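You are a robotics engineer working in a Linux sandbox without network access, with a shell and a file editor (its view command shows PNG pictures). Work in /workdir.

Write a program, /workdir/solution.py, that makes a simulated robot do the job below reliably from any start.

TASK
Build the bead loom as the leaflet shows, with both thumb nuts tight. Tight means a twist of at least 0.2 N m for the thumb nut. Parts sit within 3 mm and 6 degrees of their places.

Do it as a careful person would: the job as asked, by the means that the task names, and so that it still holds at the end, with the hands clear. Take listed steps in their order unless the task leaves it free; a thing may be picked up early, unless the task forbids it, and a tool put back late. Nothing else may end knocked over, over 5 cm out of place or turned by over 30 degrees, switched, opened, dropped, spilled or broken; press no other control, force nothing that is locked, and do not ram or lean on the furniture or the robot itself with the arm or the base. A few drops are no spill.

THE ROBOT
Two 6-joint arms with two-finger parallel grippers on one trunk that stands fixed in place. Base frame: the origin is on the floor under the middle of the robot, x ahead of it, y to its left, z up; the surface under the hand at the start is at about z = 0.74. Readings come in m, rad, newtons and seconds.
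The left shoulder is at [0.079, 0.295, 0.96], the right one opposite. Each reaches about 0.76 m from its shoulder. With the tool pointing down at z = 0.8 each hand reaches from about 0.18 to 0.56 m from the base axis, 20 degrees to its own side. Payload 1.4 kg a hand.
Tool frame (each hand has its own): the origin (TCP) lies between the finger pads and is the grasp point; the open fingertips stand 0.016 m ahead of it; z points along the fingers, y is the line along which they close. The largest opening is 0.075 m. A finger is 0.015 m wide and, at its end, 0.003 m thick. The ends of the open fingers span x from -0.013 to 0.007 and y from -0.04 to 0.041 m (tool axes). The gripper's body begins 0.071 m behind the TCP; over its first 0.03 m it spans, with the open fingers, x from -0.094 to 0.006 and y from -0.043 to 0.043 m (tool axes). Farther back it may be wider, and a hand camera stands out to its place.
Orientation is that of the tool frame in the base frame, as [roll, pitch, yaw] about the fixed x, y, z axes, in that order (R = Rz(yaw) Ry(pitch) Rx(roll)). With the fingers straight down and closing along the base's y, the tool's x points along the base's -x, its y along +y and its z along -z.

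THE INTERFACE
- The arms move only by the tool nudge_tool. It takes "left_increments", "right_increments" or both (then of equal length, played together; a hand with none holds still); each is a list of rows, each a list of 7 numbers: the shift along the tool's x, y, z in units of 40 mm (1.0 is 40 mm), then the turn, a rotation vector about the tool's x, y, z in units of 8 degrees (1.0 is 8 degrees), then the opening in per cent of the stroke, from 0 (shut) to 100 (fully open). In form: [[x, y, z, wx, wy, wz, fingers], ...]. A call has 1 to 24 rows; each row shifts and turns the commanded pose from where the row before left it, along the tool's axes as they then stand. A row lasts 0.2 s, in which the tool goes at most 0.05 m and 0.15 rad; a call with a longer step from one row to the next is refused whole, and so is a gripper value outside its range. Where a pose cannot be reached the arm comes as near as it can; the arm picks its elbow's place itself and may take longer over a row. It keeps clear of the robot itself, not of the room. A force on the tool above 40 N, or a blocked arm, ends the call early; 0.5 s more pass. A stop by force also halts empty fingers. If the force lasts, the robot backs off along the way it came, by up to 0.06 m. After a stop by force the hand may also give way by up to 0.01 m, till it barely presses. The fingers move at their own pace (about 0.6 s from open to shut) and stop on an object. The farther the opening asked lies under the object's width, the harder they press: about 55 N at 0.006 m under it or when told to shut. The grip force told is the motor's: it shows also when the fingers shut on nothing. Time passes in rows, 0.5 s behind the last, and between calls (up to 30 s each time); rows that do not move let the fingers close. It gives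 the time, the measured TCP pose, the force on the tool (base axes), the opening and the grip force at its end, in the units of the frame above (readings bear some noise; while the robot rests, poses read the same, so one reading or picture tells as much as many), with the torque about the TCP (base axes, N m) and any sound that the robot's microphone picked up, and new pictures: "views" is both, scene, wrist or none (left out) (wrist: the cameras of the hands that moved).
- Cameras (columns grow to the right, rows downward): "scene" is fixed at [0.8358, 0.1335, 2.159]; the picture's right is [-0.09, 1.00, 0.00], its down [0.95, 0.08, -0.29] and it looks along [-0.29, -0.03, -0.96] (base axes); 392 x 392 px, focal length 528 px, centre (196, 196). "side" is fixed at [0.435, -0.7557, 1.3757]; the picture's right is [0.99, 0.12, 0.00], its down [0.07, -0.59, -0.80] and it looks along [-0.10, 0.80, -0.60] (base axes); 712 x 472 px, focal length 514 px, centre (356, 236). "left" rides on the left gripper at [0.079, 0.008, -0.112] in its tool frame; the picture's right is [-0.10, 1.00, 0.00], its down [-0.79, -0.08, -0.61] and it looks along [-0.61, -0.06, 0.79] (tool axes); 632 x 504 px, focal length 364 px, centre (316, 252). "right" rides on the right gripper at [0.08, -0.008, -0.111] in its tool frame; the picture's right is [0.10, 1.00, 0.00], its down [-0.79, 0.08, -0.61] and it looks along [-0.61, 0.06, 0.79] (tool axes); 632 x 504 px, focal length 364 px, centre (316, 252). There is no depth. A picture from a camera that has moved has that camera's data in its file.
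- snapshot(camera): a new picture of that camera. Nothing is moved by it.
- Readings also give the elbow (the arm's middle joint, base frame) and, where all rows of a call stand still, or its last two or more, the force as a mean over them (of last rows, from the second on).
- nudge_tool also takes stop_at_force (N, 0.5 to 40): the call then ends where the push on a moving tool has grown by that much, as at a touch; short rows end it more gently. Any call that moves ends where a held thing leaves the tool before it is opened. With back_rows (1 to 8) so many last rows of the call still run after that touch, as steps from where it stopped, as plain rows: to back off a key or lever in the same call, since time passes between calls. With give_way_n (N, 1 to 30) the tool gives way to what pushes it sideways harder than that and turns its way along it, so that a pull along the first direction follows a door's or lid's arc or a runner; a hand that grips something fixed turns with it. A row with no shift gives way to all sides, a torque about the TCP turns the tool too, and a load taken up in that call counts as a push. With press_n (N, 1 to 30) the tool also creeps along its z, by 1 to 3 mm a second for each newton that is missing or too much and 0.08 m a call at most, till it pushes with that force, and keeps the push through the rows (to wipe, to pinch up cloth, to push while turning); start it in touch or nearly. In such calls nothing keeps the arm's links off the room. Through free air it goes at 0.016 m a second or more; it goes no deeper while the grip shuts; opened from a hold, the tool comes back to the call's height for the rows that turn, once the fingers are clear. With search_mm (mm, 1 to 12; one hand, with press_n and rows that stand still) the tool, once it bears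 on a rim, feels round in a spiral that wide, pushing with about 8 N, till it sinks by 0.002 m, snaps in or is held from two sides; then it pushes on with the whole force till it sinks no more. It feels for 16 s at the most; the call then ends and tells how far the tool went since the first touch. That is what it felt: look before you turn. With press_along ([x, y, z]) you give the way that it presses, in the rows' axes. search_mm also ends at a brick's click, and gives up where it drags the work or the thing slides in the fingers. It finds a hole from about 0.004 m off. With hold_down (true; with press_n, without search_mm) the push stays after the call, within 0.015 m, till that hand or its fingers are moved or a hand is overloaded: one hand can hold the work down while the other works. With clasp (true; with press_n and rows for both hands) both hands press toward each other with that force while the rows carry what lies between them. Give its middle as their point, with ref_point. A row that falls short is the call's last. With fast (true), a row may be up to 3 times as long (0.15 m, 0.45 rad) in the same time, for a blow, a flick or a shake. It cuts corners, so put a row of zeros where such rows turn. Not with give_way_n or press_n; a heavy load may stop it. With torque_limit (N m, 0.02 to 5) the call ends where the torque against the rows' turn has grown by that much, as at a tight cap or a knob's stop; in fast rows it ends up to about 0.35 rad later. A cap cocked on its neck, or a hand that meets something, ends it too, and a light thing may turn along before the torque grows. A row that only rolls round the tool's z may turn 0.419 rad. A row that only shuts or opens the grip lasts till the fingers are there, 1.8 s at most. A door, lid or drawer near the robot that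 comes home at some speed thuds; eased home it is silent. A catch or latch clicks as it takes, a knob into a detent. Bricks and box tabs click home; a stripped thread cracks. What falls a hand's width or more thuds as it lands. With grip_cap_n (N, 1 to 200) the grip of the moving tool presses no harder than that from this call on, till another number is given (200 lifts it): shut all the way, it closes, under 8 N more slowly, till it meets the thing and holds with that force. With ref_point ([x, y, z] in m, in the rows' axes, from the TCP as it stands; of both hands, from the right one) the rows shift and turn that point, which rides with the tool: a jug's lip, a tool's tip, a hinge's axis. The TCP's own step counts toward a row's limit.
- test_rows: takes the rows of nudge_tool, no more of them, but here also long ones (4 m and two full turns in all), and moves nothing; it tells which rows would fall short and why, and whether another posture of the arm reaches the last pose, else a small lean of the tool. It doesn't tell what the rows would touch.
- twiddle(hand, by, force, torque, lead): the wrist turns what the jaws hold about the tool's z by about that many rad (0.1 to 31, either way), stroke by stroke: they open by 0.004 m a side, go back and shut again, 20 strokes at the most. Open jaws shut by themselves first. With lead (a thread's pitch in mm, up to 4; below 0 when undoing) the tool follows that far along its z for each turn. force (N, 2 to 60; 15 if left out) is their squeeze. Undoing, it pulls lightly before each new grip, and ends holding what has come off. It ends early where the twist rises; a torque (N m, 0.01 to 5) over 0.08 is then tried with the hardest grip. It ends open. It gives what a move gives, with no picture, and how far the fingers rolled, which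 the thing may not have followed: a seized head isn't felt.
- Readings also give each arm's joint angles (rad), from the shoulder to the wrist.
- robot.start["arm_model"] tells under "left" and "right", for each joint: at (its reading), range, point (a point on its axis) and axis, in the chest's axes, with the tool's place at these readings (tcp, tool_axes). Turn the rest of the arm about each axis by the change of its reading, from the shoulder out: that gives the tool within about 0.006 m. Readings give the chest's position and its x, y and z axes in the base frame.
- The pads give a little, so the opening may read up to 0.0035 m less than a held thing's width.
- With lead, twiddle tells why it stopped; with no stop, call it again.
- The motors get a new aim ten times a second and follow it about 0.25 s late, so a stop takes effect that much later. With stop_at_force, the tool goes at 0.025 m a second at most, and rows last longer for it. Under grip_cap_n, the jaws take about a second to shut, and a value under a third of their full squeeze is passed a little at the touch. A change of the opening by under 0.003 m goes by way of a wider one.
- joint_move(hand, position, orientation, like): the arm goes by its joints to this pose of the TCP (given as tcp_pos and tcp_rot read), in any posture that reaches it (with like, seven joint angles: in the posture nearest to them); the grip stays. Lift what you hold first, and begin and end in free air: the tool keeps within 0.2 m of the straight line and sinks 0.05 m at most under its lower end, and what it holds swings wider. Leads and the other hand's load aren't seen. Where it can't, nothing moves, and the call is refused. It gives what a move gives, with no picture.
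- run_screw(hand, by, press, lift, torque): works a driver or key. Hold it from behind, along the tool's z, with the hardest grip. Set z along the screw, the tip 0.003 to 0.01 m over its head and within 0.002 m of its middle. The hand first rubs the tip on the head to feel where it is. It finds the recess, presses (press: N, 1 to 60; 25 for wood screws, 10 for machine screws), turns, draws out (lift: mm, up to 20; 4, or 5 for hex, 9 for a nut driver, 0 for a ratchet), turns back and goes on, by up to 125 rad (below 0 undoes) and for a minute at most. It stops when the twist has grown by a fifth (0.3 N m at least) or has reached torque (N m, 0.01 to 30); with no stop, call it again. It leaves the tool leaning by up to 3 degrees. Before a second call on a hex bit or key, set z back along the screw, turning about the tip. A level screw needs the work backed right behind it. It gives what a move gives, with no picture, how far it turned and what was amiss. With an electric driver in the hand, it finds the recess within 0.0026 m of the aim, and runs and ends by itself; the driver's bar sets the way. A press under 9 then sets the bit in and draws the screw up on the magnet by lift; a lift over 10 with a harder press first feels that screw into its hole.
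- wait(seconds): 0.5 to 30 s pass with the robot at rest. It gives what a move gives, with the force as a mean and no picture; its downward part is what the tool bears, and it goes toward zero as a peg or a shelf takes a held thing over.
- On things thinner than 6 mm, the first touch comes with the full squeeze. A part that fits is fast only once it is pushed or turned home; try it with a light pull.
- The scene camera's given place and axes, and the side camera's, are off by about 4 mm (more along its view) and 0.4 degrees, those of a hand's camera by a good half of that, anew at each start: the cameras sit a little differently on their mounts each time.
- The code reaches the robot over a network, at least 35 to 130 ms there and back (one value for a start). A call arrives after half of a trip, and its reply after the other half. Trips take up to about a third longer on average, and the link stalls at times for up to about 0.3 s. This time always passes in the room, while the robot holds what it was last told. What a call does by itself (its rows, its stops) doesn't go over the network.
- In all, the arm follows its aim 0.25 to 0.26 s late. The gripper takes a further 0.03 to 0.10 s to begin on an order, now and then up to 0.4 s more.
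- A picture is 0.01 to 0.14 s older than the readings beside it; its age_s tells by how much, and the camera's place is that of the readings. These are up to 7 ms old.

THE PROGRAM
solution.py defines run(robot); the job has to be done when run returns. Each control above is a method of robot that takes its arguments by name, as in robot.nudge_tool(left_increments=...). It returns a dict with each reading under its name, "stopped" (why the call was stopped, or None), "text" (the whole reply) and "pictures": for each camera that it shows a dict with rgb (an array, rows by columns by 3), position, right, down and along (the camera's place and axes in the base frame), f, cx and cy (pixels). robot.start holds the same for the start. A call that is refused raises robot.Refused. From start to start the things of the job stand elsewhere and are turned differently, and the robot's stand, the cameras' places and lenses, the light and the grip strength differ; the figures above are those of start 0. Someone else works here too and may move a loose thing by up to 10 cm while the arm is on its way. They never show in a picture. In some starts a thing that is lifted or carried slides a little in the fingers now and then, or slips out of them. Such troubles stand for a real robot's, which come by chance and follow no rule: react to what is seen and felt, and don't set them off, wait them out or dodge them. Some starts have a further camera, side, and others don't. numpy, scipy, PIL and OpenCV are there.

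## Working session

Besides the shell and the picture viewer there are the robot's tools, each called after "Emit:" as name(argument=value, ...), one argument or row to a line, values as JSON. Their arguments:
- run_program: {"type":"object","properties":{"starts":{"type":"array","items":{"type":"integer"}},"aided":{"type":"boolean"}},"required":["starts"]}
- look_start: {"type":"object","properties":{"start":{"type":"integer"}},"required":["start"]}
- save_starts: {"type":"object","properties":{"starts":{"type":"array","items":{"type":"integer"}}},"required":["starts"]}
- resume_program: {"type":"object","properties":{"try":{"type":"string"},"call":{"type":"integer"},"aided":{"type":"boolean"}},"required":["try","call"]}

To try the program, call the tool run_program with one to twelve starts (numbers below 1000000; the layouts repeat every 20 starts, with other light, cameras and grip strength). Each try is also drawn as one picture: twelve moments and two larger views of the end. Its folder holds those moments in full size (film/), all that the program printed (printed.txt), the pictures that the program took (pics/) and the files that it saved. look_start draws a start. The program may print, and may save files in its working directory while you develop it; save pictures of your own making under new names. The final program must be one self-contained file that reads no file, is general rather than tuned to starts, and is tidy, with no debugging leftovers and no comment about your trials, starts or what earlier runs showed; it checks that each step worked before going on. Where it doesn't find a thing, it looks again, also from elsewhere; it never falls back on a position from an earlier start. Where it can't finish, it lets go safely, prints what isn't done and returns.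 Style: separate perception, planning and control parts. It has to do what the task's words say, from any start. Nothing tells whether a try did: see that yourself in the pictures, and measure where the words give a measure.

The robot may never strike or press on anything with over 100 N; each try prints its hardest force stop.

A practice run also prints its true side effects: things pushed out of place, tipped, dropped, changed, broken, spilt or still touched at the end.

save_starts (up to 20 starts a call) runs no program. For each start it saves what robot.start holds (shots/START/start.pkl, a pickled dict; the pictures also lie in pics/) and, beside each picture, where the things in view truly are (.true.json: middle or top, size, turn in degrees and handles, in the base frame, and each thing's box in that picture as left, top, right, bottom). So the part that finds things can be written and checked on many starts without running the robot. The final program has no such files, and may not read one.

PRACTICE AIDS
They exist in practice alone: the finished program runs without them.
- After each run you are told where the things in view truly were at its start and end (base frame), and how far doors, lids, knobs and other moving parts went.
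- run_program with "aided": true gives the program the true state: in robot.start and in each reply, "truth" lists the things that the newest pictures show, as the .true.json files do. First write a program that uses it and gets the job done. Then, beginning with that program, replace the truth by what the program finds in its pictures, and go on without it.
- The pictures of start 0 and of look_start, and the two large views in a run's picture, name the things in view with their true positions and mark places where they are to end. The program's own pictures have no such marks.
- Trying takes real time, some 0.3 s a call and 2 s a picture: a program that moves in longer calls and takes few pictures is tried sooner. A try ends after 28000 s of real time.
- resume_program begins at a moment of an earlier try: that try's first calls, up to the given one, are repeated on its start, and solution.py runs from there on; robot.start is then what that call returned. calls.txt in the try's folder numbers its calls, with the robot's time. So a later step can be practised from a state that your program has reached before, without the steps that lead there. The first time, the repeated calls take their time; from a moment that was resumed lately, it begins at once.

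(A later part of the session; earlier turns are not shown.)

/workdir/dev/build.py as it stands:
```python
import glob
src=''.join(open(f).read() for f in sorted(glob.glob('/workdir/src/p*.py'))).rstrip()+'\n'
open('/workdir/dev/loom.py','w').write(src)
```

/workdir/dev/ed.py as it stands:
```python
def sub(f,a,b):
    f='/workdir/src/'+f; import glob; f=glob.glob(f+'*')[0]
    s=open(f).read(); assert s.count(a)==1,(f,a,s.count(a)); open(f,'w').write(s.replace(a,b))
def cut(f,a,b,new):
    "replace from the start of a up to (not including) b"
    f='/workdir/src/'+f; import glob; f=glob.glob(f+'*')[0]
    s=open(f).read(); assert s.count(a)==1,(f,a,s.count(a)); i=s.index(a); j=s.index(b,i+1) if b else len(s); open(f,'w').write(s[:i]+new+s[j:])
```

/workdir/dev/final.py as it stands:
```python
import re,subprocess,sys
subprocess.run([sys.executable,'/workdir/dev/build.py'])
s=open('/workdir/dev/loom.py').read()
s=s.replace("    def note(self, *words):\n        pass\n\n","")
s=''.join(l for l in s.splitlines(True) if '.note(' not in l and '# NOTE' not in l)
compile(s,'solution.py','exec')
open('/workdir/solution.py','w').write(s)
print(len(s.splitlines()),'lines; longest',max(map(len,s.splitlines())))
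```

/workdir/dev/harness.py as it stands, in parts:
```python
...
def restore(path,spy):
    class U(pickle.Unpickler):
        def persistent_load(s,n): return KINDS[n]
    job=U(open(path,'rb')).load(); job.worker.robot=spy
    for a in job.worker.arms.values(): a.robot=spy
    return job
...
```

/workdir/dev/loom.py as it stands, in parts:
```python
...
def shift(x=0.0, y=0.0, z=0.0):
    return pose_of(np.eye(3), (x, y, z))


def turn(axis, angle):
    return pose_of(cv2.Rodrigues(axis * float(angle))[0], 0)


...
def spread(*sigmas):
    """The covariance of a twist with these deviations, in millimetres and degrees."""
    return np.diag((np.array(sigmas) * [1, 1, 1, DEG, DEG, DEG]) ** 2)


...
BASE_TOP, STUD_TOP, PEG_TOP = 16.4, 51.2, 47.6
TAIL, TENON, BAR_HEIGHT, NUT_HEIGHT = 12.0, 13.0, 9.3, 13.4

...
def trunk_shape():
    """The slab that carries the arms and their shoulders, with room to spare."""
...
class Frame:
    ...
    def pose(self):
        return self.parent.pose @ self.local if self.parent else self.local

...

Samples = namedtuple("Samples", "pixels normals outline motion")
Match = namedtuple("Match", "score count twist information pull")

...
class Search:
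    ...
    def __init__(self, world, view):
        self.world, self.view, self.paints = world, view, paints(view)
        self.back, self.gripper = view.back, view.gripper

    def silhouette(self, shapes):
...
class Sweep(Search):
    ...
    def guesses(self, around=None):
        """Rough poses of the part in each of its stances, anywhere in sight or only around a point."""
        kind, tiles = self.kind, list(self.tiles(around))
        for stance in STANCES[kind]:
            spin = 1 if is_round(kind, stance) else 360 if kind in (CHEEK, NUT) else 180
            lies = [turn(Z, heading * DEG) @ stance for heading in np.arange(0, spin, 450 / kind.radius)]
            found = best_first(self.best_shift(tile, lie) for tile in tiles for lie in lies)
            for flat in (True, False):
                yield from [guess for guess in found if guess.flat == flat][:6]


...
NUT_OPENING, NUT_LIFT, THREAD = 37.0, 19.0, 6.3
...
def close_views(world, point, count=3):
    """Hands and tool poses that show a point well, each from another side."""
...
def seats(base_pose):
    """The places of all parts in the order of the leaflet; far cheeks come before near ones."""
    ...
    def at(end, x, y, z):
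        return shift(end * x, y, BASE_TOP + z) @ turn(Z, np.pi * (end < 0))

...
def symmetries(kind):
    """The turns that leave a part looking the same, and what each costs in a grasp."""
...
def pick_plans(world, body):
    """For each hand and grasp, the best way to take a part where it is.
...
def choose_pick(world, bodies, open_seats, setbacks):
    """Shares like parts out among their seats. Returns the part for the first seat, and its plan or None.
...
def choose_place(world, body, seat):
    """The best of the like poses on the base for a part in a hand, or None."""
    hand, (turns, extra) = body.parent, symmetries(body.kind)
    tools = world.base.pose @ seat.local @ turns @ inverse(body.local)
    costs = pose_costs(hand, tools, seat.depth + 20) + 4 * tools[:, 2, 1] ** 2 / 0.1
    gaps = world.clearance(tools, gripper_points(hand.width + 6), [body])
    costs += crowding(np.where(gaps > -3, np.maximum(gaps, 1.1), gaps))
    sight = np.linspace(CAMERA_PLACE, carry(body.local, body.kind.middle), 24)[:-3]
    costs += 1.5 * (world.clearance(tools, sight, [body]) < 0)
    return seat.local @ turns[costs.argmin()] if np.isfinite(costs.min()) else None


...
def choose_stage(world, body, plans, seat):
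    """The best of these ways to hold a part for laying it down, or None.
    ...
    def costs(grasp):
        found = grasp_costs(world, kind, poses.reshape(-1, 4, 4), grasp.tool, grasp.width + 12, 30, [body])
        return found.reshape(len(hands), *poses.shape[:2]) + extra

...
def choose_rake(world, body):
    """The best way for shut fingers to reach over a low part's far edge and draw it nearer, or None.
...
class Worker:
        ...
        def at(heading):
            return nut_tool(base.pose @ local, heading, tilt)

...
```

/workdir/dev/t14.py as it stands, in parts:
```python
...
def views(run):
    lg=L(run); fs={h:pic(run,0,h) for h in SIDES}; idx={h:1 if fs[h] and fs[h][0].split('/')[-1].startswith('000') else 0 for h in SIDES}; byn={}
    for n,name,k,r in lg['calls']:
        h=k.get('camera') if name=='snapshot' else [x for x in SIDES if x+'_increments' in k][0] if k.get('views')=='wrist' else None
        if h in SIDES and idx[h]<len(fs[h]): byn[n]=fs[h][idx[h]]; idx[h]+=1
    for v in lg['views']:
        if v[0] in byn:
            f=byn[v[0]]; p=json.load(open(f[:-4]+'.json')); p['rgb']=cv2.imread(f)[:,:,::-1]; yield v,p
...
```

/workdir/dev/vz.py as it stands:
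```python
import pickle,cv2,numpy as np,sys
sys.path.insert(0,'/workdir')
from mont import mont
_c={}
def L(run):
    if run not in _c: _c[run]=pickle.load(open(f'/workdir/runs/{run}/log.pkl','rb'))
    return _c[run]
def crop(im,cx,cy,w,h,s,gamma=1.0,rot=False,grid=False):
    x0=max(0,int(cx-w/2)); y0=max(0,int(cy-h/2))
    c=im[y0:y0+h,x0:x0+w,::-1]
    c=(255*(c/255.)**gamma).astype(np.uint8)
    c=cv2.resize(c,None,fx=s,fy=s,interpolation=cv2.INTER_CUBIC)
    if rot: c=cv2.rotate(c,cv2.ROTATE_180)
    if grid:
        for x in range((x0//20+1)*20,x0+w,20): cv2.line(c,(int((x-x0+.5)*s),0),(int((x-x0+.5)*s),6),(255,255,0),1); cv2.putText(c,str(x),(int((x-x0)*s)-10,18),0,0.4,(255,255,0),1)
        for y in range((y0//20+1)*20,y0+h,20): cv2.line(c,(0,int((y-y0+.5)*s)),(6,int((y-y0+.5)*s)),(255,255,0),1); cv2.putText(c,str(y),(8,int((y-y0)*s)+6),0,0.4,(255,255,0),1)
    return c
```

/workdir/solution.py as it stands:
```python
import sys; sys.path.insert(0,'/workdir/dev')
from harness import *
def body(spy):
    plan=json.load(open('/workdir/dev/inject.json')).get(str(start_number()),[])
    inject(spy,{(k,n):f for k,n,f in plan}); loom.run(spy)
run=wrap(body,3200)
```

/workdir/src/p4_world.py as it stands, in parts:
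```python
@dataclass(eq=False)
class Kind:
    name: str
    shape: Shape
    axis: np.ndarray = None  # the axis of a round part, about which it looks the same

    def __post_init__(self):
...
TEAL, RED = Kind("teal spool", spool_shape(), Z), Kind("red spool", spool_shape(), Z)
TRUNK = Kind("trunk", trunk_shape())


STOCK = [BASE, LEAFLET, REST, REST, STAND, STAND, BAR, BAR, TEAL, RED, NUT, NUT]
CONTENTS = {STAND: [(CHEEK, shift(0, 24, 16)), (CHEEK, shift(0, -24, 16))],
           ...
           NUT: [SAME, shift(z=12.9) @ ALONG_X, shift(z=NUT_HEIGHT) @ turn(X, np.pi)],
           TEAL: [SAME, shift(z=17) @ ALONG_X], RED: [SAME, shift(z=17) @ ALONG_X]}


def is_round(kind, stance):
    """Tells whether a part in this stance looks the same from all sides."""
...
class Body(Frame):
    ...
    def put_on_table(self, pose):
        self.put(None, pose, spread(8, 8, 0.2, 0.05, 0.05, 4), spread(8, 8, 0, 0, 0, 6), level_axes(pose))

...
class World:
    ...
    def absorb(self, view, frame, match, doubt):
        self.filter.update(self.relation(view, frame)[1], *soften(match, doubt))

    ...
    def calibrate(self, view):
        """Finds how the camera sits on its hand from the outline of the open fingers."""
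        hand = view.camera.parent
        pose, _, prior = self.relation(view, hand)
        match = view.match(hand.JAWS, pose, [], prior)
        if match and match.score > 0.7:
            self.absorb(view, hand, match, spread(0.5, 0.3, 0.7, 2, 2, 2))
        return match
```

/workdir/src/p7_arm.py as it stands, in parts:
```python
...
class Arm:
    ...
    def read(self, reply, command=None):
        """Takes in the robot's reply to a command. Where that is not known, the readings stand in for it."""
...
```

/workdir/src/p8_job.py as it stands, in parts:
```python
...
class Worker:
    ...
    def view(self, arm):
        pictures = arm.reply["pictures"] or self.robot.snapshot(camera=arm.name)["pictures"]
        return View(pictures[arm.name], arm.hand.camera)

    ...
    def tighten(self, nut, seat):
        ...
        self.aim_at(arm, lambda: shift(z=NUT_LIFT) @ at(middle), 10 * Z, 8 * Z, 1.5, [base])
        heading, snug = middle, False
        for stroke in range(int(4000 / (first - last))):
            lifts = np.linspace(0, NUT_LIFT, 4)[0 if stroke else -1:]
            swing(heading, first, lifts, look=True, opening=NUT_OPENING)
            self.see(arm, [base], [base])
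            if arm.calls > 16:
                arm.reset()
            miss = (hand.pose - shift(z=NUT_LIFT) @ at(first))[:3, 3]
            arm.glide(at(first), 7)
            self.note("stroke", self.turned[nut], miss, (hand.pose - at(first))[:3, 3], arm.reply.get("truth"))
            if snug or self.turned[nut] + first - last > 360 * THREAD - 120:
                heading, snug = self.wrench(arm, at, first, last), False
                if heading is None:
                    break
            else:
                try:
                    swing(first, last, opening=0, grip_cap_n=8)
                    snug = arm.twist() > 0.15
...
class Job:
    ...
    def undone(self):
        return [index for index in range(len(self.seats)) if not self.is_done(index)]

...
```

View /workdir/view/m.png

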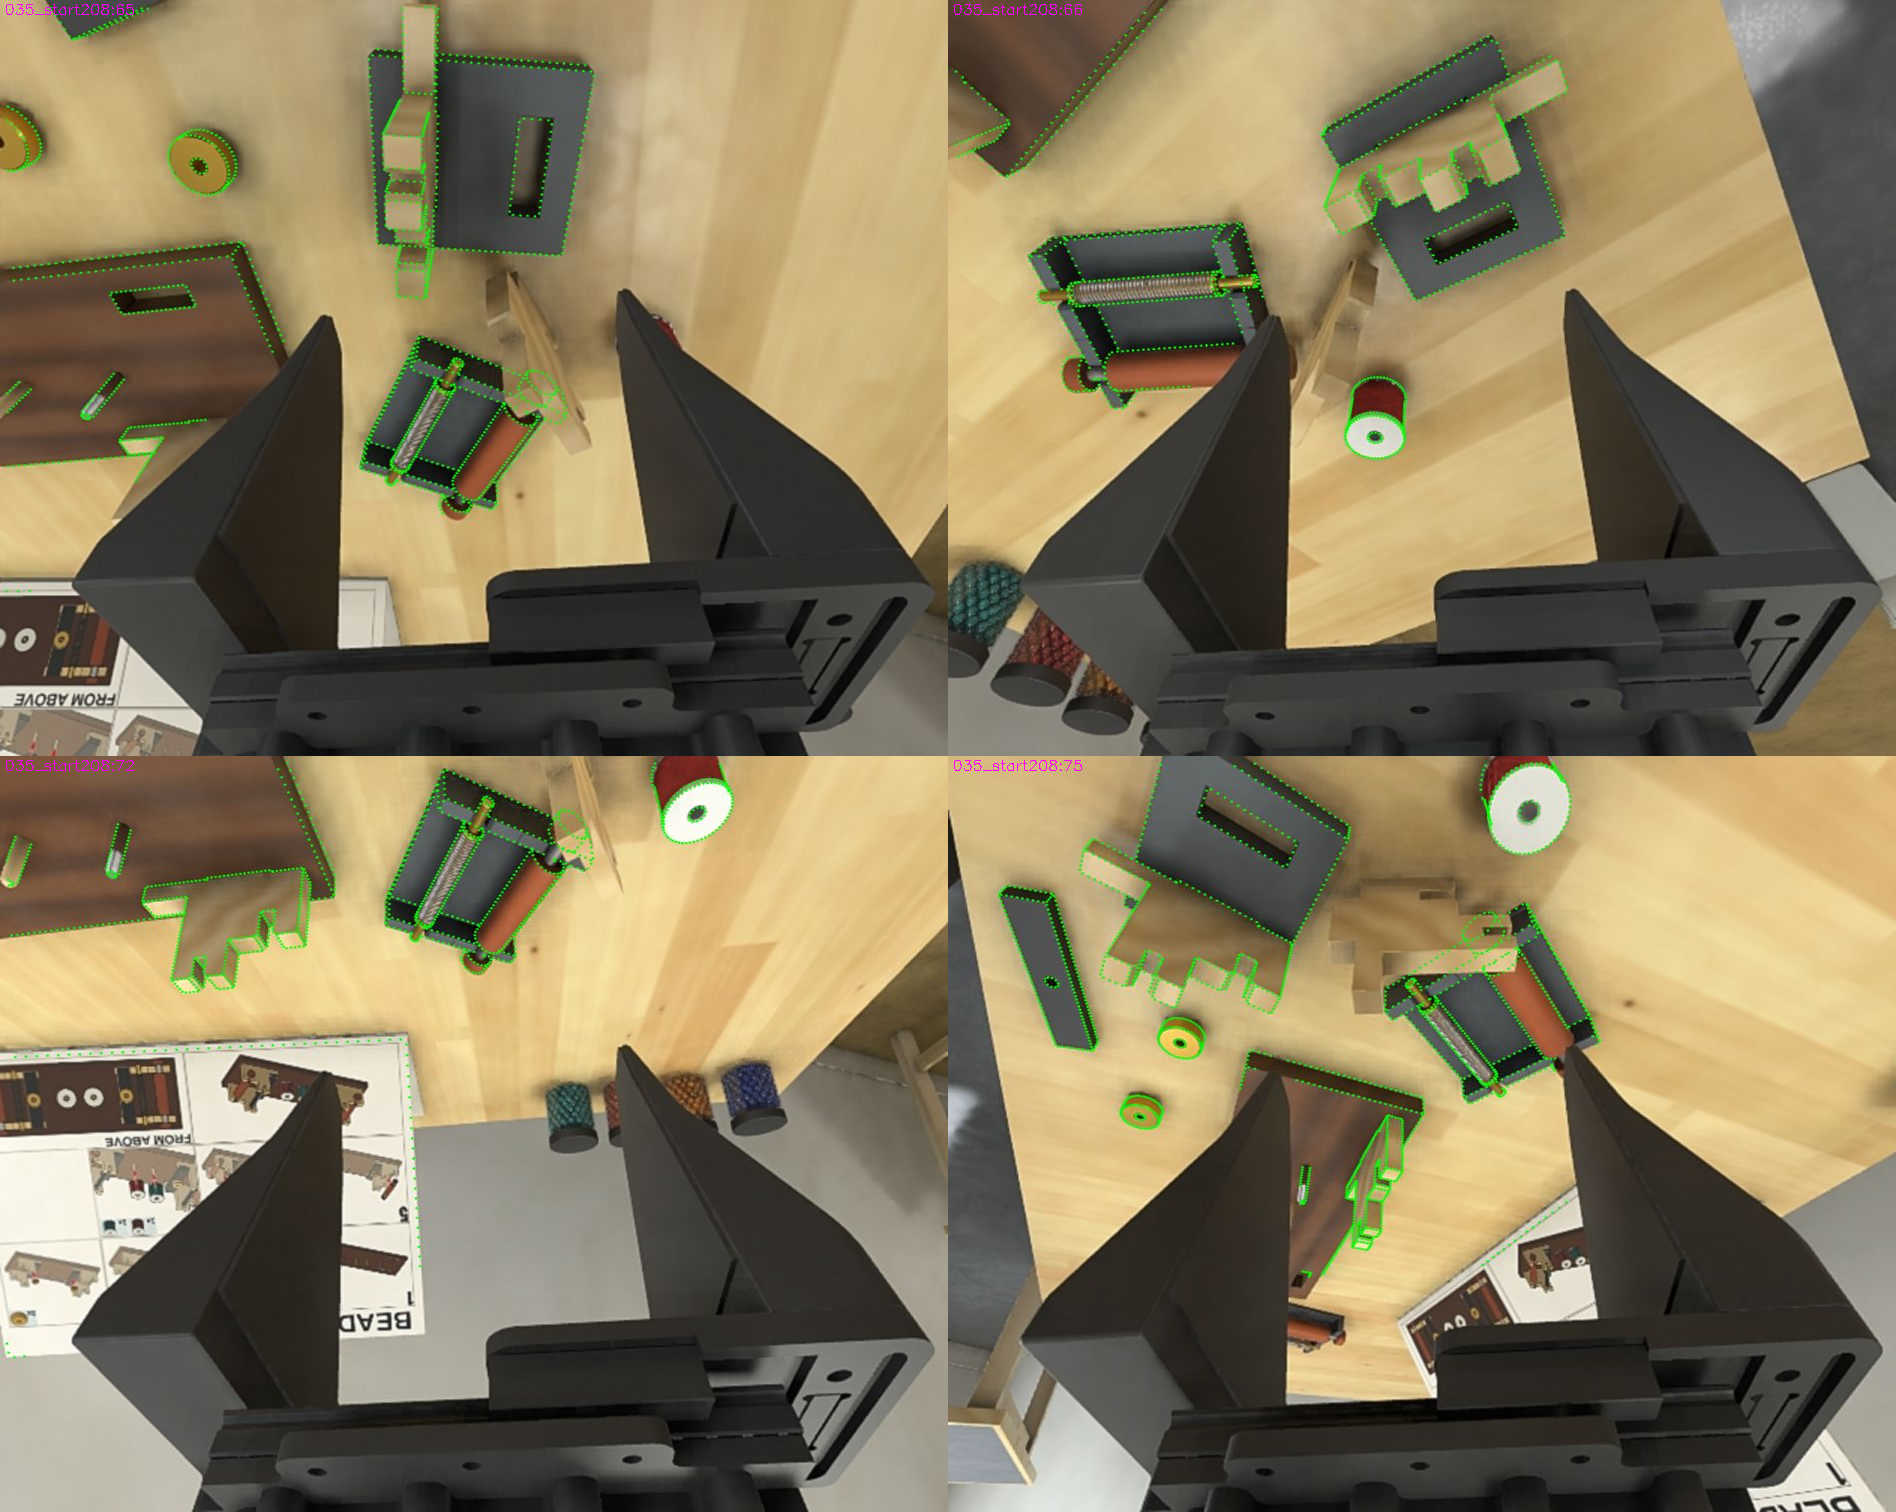

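```bash
cd /workdir && cat dev/t47.py; cat dev/t54.py; cat dev/off.py; ls runs/035_start208/ck_*
```

```text
from t14 import *
run=sys.argv[1]; ck=sys.argv[2]; calls=[int(x) for x in sys.argv[3].split(',')]
job=restore(f'/workdir/runs/{run}/ck_{ck}.pkl',None); w=job.world
body=[b for b in w.bodies if not b.found][0]
sweeps=[]; finds=[]; mid=None
for (n,h,q,d,H,C,bs,wd),p in views(run):
    if n in calls:
        t=time.time(); hand=w.hands[h]; hand.read(q,d,wd); v=View(p,hand.camera); w.observe(v)
        sweeps.append(Sweep(w,v,body.kind)); f=best_first(weigh(sweeps[-1:],g) for g in sweeps[-1].guesses(mid))[:6 if mid is None else 4]
        if mid is None: mid=carry(f[0].pose,body.kind.middle)
        finds+=f; print(n,[(round(x.score,2),x.pose[:3,3],x.flat) for x in f[:3]],time.time()-t)
t=time.time()
for x in best_first(weigh(sweeps,g) for g in finds): print(round(x.score,2),carry(x.pose,body.kind.middle),x.pose[:3,2],x.pose[:3,0],x.flat)
print(time.time()-t)
from off import *
# usage: ck  -> re-finds the lost part at its last pose and plans
job=restore(sys.argv[1],None); w=job.world; idx=job.undone()[0]; seat=job.seats[idx]
for part in [b for b in w.bodies if b.kind is seat.kind and b.parent is not w.base]:
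    if not part.found: part.put_on_things(part.pose)
    print(part.pose[:3,3])
    t=time.time(); picks=pick_plans(w,part); print([(h.name[0],i,round(p.cost,1),p.gap) for (h,i),p in sorted(picks.items(),key=lambda x:x[1].cost)][:8],time.time()-t)
    t=time.time(); print('direct',choose_pick(w,[part],[seat],Counter())[1] is not None,time.time()-t)
    t=time.time(); st=choose_stage(w,part,picks.values(),seat); print(st and (st.cost,st.plan.key[2],st.pose[:3,2:].T),time.time()-t)
exec(open('/workdir/dev/build.py').read())
from harness import *
from vz import L, crop, mont
def rd(r,h): return pose_of(Rotation.from_euler('xyz',r[h+'_tcp_rot']).as_matrix(),np.array(r[h+'_tcp_pos'])*1000)
runs/035_start208/ck_021.pkl
runs/035_start208/ck_050.pkl
runs/035_start208/ck_064.pkl
runs/035_start208/ck_142.pkl
runs/035_start208/ck_161.pkl
runs/035_start208/ck_224.pkl
runs/035_start208/ck_283.pkl
```

```bash
cd /workdir/dev && cat > e62.py <<'E'
from ed import *
sub('p4','''RED: [SAME, shift(z=17) @ ALONG_X]}
''','''RED: [SAME, shift(z=17) @ ALONG_X]}
# Less steady ones, in which a part may land but is not put down.
PERCHES = {CHEEK: [shift(-30, 0, 39.9) @ ALONG_X], BAR: [shift(0, BAR_HEIGHT / 2, 10.95) @ turn(X, np.pi / 2)]}
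''')
sub('p5','for stance in STANCES[kind]:','for stance in STANCES[kind] + PERCHES.get(kind, []):')
E
python e62.py; python t47.py 035_start208 064 65,66,68 2>&1 | tail -22
```

```text
65 [(np.float64(0.83), array([488.3, 341.7, 779.9]), np.True_), (np.float64(0.83), array([488.3, 341.8, 779.9]), np.True_), (np.float64(0.47), array([531. , 360.3, 759. ]), np.False_)] 21.241981983184814
66 [(np.float64(0.79), array([488.3, 341.6, 779.9]), np.True_), (np.float64(0.79), array([488.3, 341.6, 779.9]), np.True_), (np.float64(0.79), array([488.3, 341.6, 779.9]), np.True_)] 3.2537291049957275
68 [(np.float64(0.86), array([488.6, 341.9, 779.9]), np.True_), (np.float64(0.82), array([488.7, 341.8, 779.5]), np.False_), (np.float64(0.42), array([516.6, 308.9, 779.9]), np.True_)] 3.211343288421631
0.83 [515.2 354.4 788.8] [0.9 0.4 0. ] [ 0. -0. -1.] True
0.83 [515.2 354.4 788.9] [0.9 0.4 0. ] [ 0.  0. -1.] True
0.83 [515.2 354.3 788.9] [0.9 0.4 0. ] [ 0.  0. -1.] True
0.83 [515.2 354.4 788.9] [0.9 0.4 0. ] [ 0.  0. -1.] True
0.83 [515.2 354.4 788.9] [0.9 0.4 0. ] [ 0.  0. -1.] True
0.83 [515.2 354.3 788.9] [0.9 0.4 0. ] [ 0.  0. -1.] True
0.83 [515.2 354.4 788.9] [0.9 0.4 0. ] [ 0.  0. -1.] True
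0.83 [515.2 354.4 788.9] [0.9 0.4 0. ] [ 0.  0. -1.] True
0.79 [515.2 354.3 788.7] [0.9 0.4 0. ] [ 0.  0. -1.] False
0.31 [518.5 356.1 781.2] [-0.   0.1  1. ] [ 1.   0.3 -0. ] False
0.28 [517.7 356.8 784.7] [0.1 0.1 1. ] [ 1.   0.3 -0.1] False
0.27 [538.2 303.7 769.1] [ 0.4 -0.5  0.8] [-0.8  0.3  0.6] False
0.26 [518.1 356.6 788.5] [-0.  0.  1.] [0.9 0.4 0. ] False
0.24 [492.1 329.5 789.8] [-0.7  0.7  0. ] [-0. -0. -1.] True
1.4578120708465576
```

```bash
cd /workdir/dev && cat > t63.py <<'E'
from off import *
job=restore('../runs/035_start208/ck_064.pkl',None); w=job.world; idx=job.undone()[0]; seat=job.seats[idx]
part=[b for b in w.bodies if not b.found][0]
part.put_on_table(shift(488.4,341.7,740)@turn(Z,25*DEG)@shift(z=39.9)@ALONG_X)
picks=pick_plans(w,part); print([(h.name[0],i,round(p.cost,1),p.gap) for (h,i),p in sorted(picks.items(),key=lambda x:x[1].cost)][:8])
p=choose_pick(w,[part],[seat],Counter())[1]; print('direct',p and (p.cost,p.key[2]))
st=choose_stage(w,part,picks.values(),seat); print(st and (st.cost,st.plan.key[2],st.pose[:3,2:].T))
r=choose_rake(w,part); print(r and (r.cost,r.pull))
E
python t63.py; python -c "
import json; d=json.load(open('inject.json')); print({k:v for k,v in d.items() if any(x[0]=='bar' for x in v)})"
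```

```text
[('l', 56, np.float64(4.4), 8), ('l', 57, np.float64(7.0), 8), ('l', 55, np.float64(7.8), 8)]
direct None
(np.float64(24.11643078053626), 56, array([[ -0.5,  -0.9,   0. ],
       [402.5,  41. , 745.9]]))
None
{'206': [['cheek', 1, 0.5], ['cheek', 5, 0.47], ['bar', 2, 0.71], ['reed', 2, 0.38]], '211': [['cheek', 1, 0.49], ['cheek', 5, 0.73], ['bar', 1, 0.38], ['roller', 1, 0.37]], '212': [['cheek', 2, 0.58], ['cheek', 6, 0.68], ['bar', 2, 0.49], ['roller', 2, 0.39]], '213': [['cheek', 2, 0.23], ['cheek', 6, 0.65], ['bar', 1, 0.23], ['roller', 1, 0.25]], '214': [['cheek', 1, 0.69], ['cheek', 5, 0.37], ['bar', 1, 0.38], ['roller', 1, 0.32]], '216': [['cheek', 2, 0.36], ['cheek', 6, 0.47], ['bar', 2, 0.59], ['roller', 1, 0.36]], '219': [['cheek', 1, 0.24], ['cheek', 5, 0.72], ['bar', 1, 0.66], ['reed', 2, 0.26]], '221': [['cheek', 2, 0.29], ['cheek', 6, 0.47], ['bar', 1, 0.74], ['roller', 2, 0.71]], '223': [['cheek', 1, 0.39], ['cheek', 5, 0.61], ['bar', 2, 0.59], ['reed', 1, 0.32]], '230': [['cheek', 1, 0.35], ['cheek', 5, 0.43], ['bar', 2, 0.55], ['roller', 2, 0.43]], '232': [['cheek', 1, 0.32], ['cheek', 5, 0.35], ['bar', 2, 0.74], ['reed', 1, 0.47]], '233': [['cheek', 1, 0.33], ['cheek', 5, 0.2], ['bar', 1, 0.37], ['roller', 2, 0.21]], '234': [['cheek', 2, 0.72], ['cheek', 6, 0.65], ['bar', 1, 0.24], ['reed', 2, 0.23]], '235': [['cheek', 1, 0.29], ['cheek', 5, 0.66], ['bar', 1, 0.35], ['roller', 1, 0.35]], '236': [['cheek', 1, 0.45], ['cheek', 5, 0.42], ['bar', 1, 0.22], ['reed', 1, 0.7]], '240': [['cheek', 2, 0.48], ['cheek', 6, 0.33], ['bar', 2, 0.42], ['roller', 1, 0.73]], '241': [['cheek', 2, 0.22], ['cheek', 6, 0.39], ['bar', 1, 0.31], ['reed', 2, 0.25]], '242': [['cheek', 2, 0.42], ['cheek', 6, 0.46], ['bar', 1, 0.63], ['reed', 1, 0.43]], '243': [['cheek',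 2, 0.21], ['cheek', 6, 0.39], ['bar', 2, 0.56], ['reed', 2, 0.48]], '244': [['cheek', 1, 0.45], ['cheek', 5, 0.47], ['bar', 2, 0.5], ['roller', 1, 0.7]], '248': [['cheek', 2, 0.52], ['cheek', 6, 0.64], ['bar', 1, 0.39], ['roller', 1, 0.45]], '250': [['cheek', 2, 0.57], ['cheek', 6, 0.39], ['bar', 2, 0.42], ['reed', 2, 0.35]], '252': [['cheek', 2, 0.7], ['cheek', 6, 0.42], ['bar', 2, 0.35], ['roller', 1, 0.29]], '253': [['cheek', 1, 0.23], ['cheek', 5, 0.65], ['bar', 2, 0.42], ['roller', 1, 0.64]], '256': [['cheek', 1, 0.47], ['cheek', 5, 0.36], ['bar', 2, 0.28], ['roller', 1, 0.47]], '257': [['cheek', 1, 0.74], ['cheek', 5, 0.54], ['bar', 1, 0.49], ['roller', 2, 0.46]], '259': [['cheek', 1, 0.49], ['cheek', 5, 0.34], ['bar', 1, 0.34], ['reed', 1, 0.25]]}
```

```bash
cd /workdir && cat > dev/lint.py <<'E'
import ast,re,collections
s=open('/workdir/solution.py').read(); t=ast.parse(s)
loads=collections.Counter(); 
for n in ast.walk(t):
    if isinstance(n,ast.Name) and isinstance(n.ctx,ast.Load): loads[n.id]+=1
    if isinstance(n,ast.Attribute) and isinstance(n.ctx,ast.Load): loads[n.attr]+=1
for n in ast.walk(t):
    if isinstance(n,(ast.FunctionDef,ast.ClassDef)) and not loads[n.name] and not n.name.startswith('__'): print('unused def',n.name,n.lineno)
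    if isinstance(n,ast.Attribute) and isinstance(n.ctx,ast.Store) and not loads[n.attr]: print('unused attr',n.attr,n.lineno)
    if isinstance(n,ast.Name) and isinstance(n.ctx,ast.Store) and not loads[n.id] and n.id!='_': print('unused name',n.id,n.lineno)
    if isinstance(n,(ast.Import,ast.ImportFrom)):
        for a in n.names:
            if not loads[(a.asname or a.name)]: print('unused import',a.name)
    if isinstance(n,ast.FunctionDef):
        st={x.id for x in ast.walk(n) if isinstance(x,ast.Name) and isinstance(x.ctx,ast.Store)}|{a.arg for a in n.args.args}
        ld={x.id for x in ast.walk(n) if isinstance(x,ast.Name) and isinstance(x.ctx,ast.Load)}
        for v in st-ld-{'_','self'}: print('unused local',n.name,v)
for i,l in enumerate(s.split('\n'),1):
    if len(l)>120: print(i,len(l),l.strip()[:130])
print(re.findall(r'\n\n\n\n+',s), [ (i) for i,l in enumerate(s.split('\n')) if l.rstrip()!=l])
E
python dev/final.py && python dev/lint.py; cat dev/build.py; grep -n -B3 "^# ====" solution.py | grep -v "====" | head -60
```

```text
2200 lines; longest 123
unused local choose_place extra
unused local tighten miss
unused name TAIL 254
878 123 bodies = [*first] + sorted((body for body in self.bodies if body not in first), key=lambda body: -body.kind.radius)
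923 123 coarse = cv2.resize(np.dstack([image * wood[..., None], wood]), None, fx=1 / 8, fy=1 / 8, interpolation=cv2.INTER_AREA)
1487 121 strokes.append((min(last - first, 32) - 4 * costs[run].mean() + 3 * room, hand, tilt, headings[run]))
1657 122 poses = [shift(offset * np.cos(angle), offset * np.sin(angle)) @ centre for offset, angle in zip(offsets, angles)]
1773 122 for hand, lookout in close_views(self.world, hint) + views[:6] + sorted(views[6:], key=lambda view: view[0].side):
[] []
import glob
src=''.join(open(f).read() for f in sorted(glob.glob('/workdir/src/p*.py'))).rstrip()+'\n'
open('/workdir/dev/loom.py','w').write(src)
15-from scipy.spatial import ConvexHull
16-from scipy.spatial.transform import Rotation
17-
19-# Geometry and kinematics
--
152-                     np.pi / 2 + side * lean, side * roll], axis=-1)
153-
154-
156-# Shapes of the parts and of the gripper
--
388-    return shape
389-
390-
392-# Perception: one Kalman filter over the arms' errors, the cameras and the parts
--
905-        return match
906-
907-
909-# Perception: finding things whose place is not known
--
1117-    return Sighting(score - 0.04 * (not guess.flat), pose, guess.flat)
1118-
1119-
1121-# Planning: where the parts go, how they are grasped and along which way they are carried
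--
1527-    return best[1]
1528-
1529-
1531-# Control: one soft arm
--
1669-        self.pause(**options)
1670-
1671-
1673-# Control: looking, picking, inserting and tightening
--
2041-        return heading
2042-
2043-
2045-# The job
```

```bash
cd /workdir/dev && cat > e64.py <<'E'
from ed import *
sub('p6','    hand, (turns, extra) = body.parent, symmetries(body.kind)\n','    hand, (turns, _) = body.parent, symmetries(body.kind)\n')
sub('p8','            miss = (hand.pose - shift(z=NUT_LIFT) @ at(first))[:3, 3]\n','')
sub('p8','self.turned[nut], miss, (hand.pose','self.turned[nut], (hand.pose')
sub('p1','TAIL, TENON, BAR_HEIGHT, NUT_HEIGHT = 12.0, 13.0','TENON, BAR_HEIGHT, NUT_HEIGHT = 13.0')
sub('p4','''        bodies = [*first] + sorted((body for body in self.bodies if body not in first), key=lambda body: -body.kind.radius)
''','''        rest = sorted((body for body in self.bodies if body not in first), key=lambda body: -body.kind.radius)
        bodies = [*first, *rest]
''')
sub('p5','''    coarse = cv2.resize(np.dstack([image * wood[..., None], wood]), None, fx=1 / 8, fy=1 / 8, interpolation=cv2.INTER_AREA)
''','''    weighted = np.dstack([image * wood[..., None], wood])
    coarse = cv2.resize(weighted, None, fx=1 / 8, fy=1 / 8, interpolation=cv2.INTER_AREA)
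''')
sub('p6','''                    strokes.append((min(last - first, 32) - 4 * costs[run].mean() + 3 * room, hand, tilt, headings[run]))
''','''                    merit = min(last - first, 32) - 4 * costs[run].mean() + 3 * room
                    strokes.append((merit, hand, tilt, headings[run]))
''')
sub('p7','''        poses = [shift(offset * np.cos(angle), offset * np.sin(angle)) @ centre for offset, angle in zip(offsets, angles)]
''','''        poses = [shift(x, y) @ centre for x, y in zip(offsets * np.cos(angles), offsets * np.sin(angles))]
''')
sub('p8','''        for hand, lookout in close_views(self.world, hint) + views[:6] + sorted(views[6:], key=lambda view: view[0].side):
''','''        views[6:] = sorted(views[6:], key=lambda view: view[0].side)
        for hand, lookout in close_views(self.world, hint) + views:
''')
sub('p5','''        self.back, self.gripper = view.back, view.gripper
''','''        self.back, self.gripper = view.back, view.gripper  # as they are now, since the camera may move on
''')
sub('p4','''            self.absorb(view, hand, match, spread(0.5, 0.3, 0.7, 2, 2, 2))
        return match
''','''            self.absorb(view, hand, match, spread(0.5, 0.3, 0.7, 2, 2, 2))
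''')
bar='# '+'='*98+'\n'
sub('p3','Samples = namedtuple(',bar+'# Perception: fitting shapes to the edges in a picture\n'+bar+'\nSamples = namedtuple(')
sub('p4','@dataclass(eq=False)\nclass Kind:\n',bar+'# Perception: keeping track of the things\n'+bar+'\n@dataclass(eq=False)\nclass Kind:\n    """A sort of thing, with its shape and the measures that follow from it."""\n\n')
sub('p4','''TRUNK = Kind("trunk", trunk_shape())


STOCK = ''','''TRUNK = Kind("trunk", trunk_shape())

# The things that stand on the table, and the parts that come in stands and rests.
STOCK = ''')
E
python e64.py; cd ..; python dev/final.py && python dev/lint.py; sed -n 1,8p solution.py; grep -n "#" solution.py | grep -v "====" | cut -c1-170
```

```text
2212 lines; longest 120
[] []
"""Builds the bead loom of the leaflet with two soft arms, guided by their hand cameras.

Lengths are in millimetres and angles in radians, unless degrees are named. A pose is a 4 x 4
matrix; a twist is a shift followed by a rotation vector.
"""
import itertools
from collections import Counter, namedtuple
from contextlib import suppress
19:# Geometry and kinematics
156:# Shapes of the parts and of the gripper
164:        self.edges = np.zeros((0, 4, 3))  # point, tangent and the normals of both faces
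165:        self.rods = np.zeros((0, 7))      # point on the axis, axis and radius
357:# Sections of a finger along the tool's z: z, its lowest x and its thickness.
392:# Perception: one Kalman filter over the arms' errors, the cameras and the parts
529:# Perception: fitting shapes to the edges in a picture
693:# Perception: keeping track of the things
702:    axis: np.ndarray = None  # the axis of a round part, about which it looks the same
717:# The things that stand on the table, and the parts that come in stands and rests.
721:# The ways in which each part can stand or lie on the table.
726:# Less steady ones, in which a part may land but is not put down.
741:        self.found, self.origin, self.misses = False, None, 0  # origin is the pose from which it was taken
919:# Perception: finding things whose place is not known
922:Sighting = namedtuple("Sighting", "score pose flat", defaults=[True])  # flat if it lies right on the table
952:        self.back, self.gripper = view.back, view.gripper  # as they are now, since the camera may move on
1132:# Planning: where the parts go, how they are grasped and along which way they are carried
1135:Seat = namedtuple("Seat", "kind local depth")  # a pose on the base, and the height over it of the first touch
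1136:Grasp = namedtuple("Grasp", "tool width depth cost")  # the tool's pose on the part, and the height that frees it
1137:Plan = namedtuple("Plan", "cost hand body grasp gap key")  # gap is the room by each finger; key names the plan
1138:Stage = namedtuple("Stage", "cost plan pose")  # a way to take a part, and a pose to put it down in
1142:RELAY = 7  # the cost of laying a part down and taking it again
1144:# Places from which the left hand surveys the table: x, y, z, heading and tilt.
1543:# Control: one soft arm
1555:    BEARING, LIFTING = np.array([[0, 1.35, 0, 0, 0, 0], [0, 1, 1.7, 7, 12, 0]]) / 1000  # more lead for each N m
1685:# Control: looking, picking, inserting and tightening
1692:    TIGHT, STALLED = 0.52, 0.40  # torque readings in N m, which include the wrist's friction
2057:# The job
```

```bash
cd /workdir && ls runs/035_start210 | grep -v ck_ | tr '\n' ' '; echo; ls runs/035_start210/film | tr '\n' ' '; echo; tail -3 runs/035_start210/calls.txt | cut -c1-300; cat runs/035_start210/printed.txt | tail -3; cp solution.py dev/final_v1.py; df -h /workdir | tail -1; du -sh runs
```

```text
calls.txt film film.png log.pkl log.txt ov pics printed.txt solution.py 
00_0s.png 01_42s.png 02_80s.png 03_155s.png 04_226s.png 05_324s.png 06_453s.png 07_622s.png 08_813s.png 09_1004s.png 10_1172s.png 11_1354s.png 
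578 1347.0 s nudge_tool
579 1348.2 s nudge_tool
580 1353.8 s nudge_tool
Setback: the part left the hand.
Setback: the part left the hand.
The loom is built and both nuts are tight.
/dev/vda        252G   13G   69G  16% /
11G	runs
```

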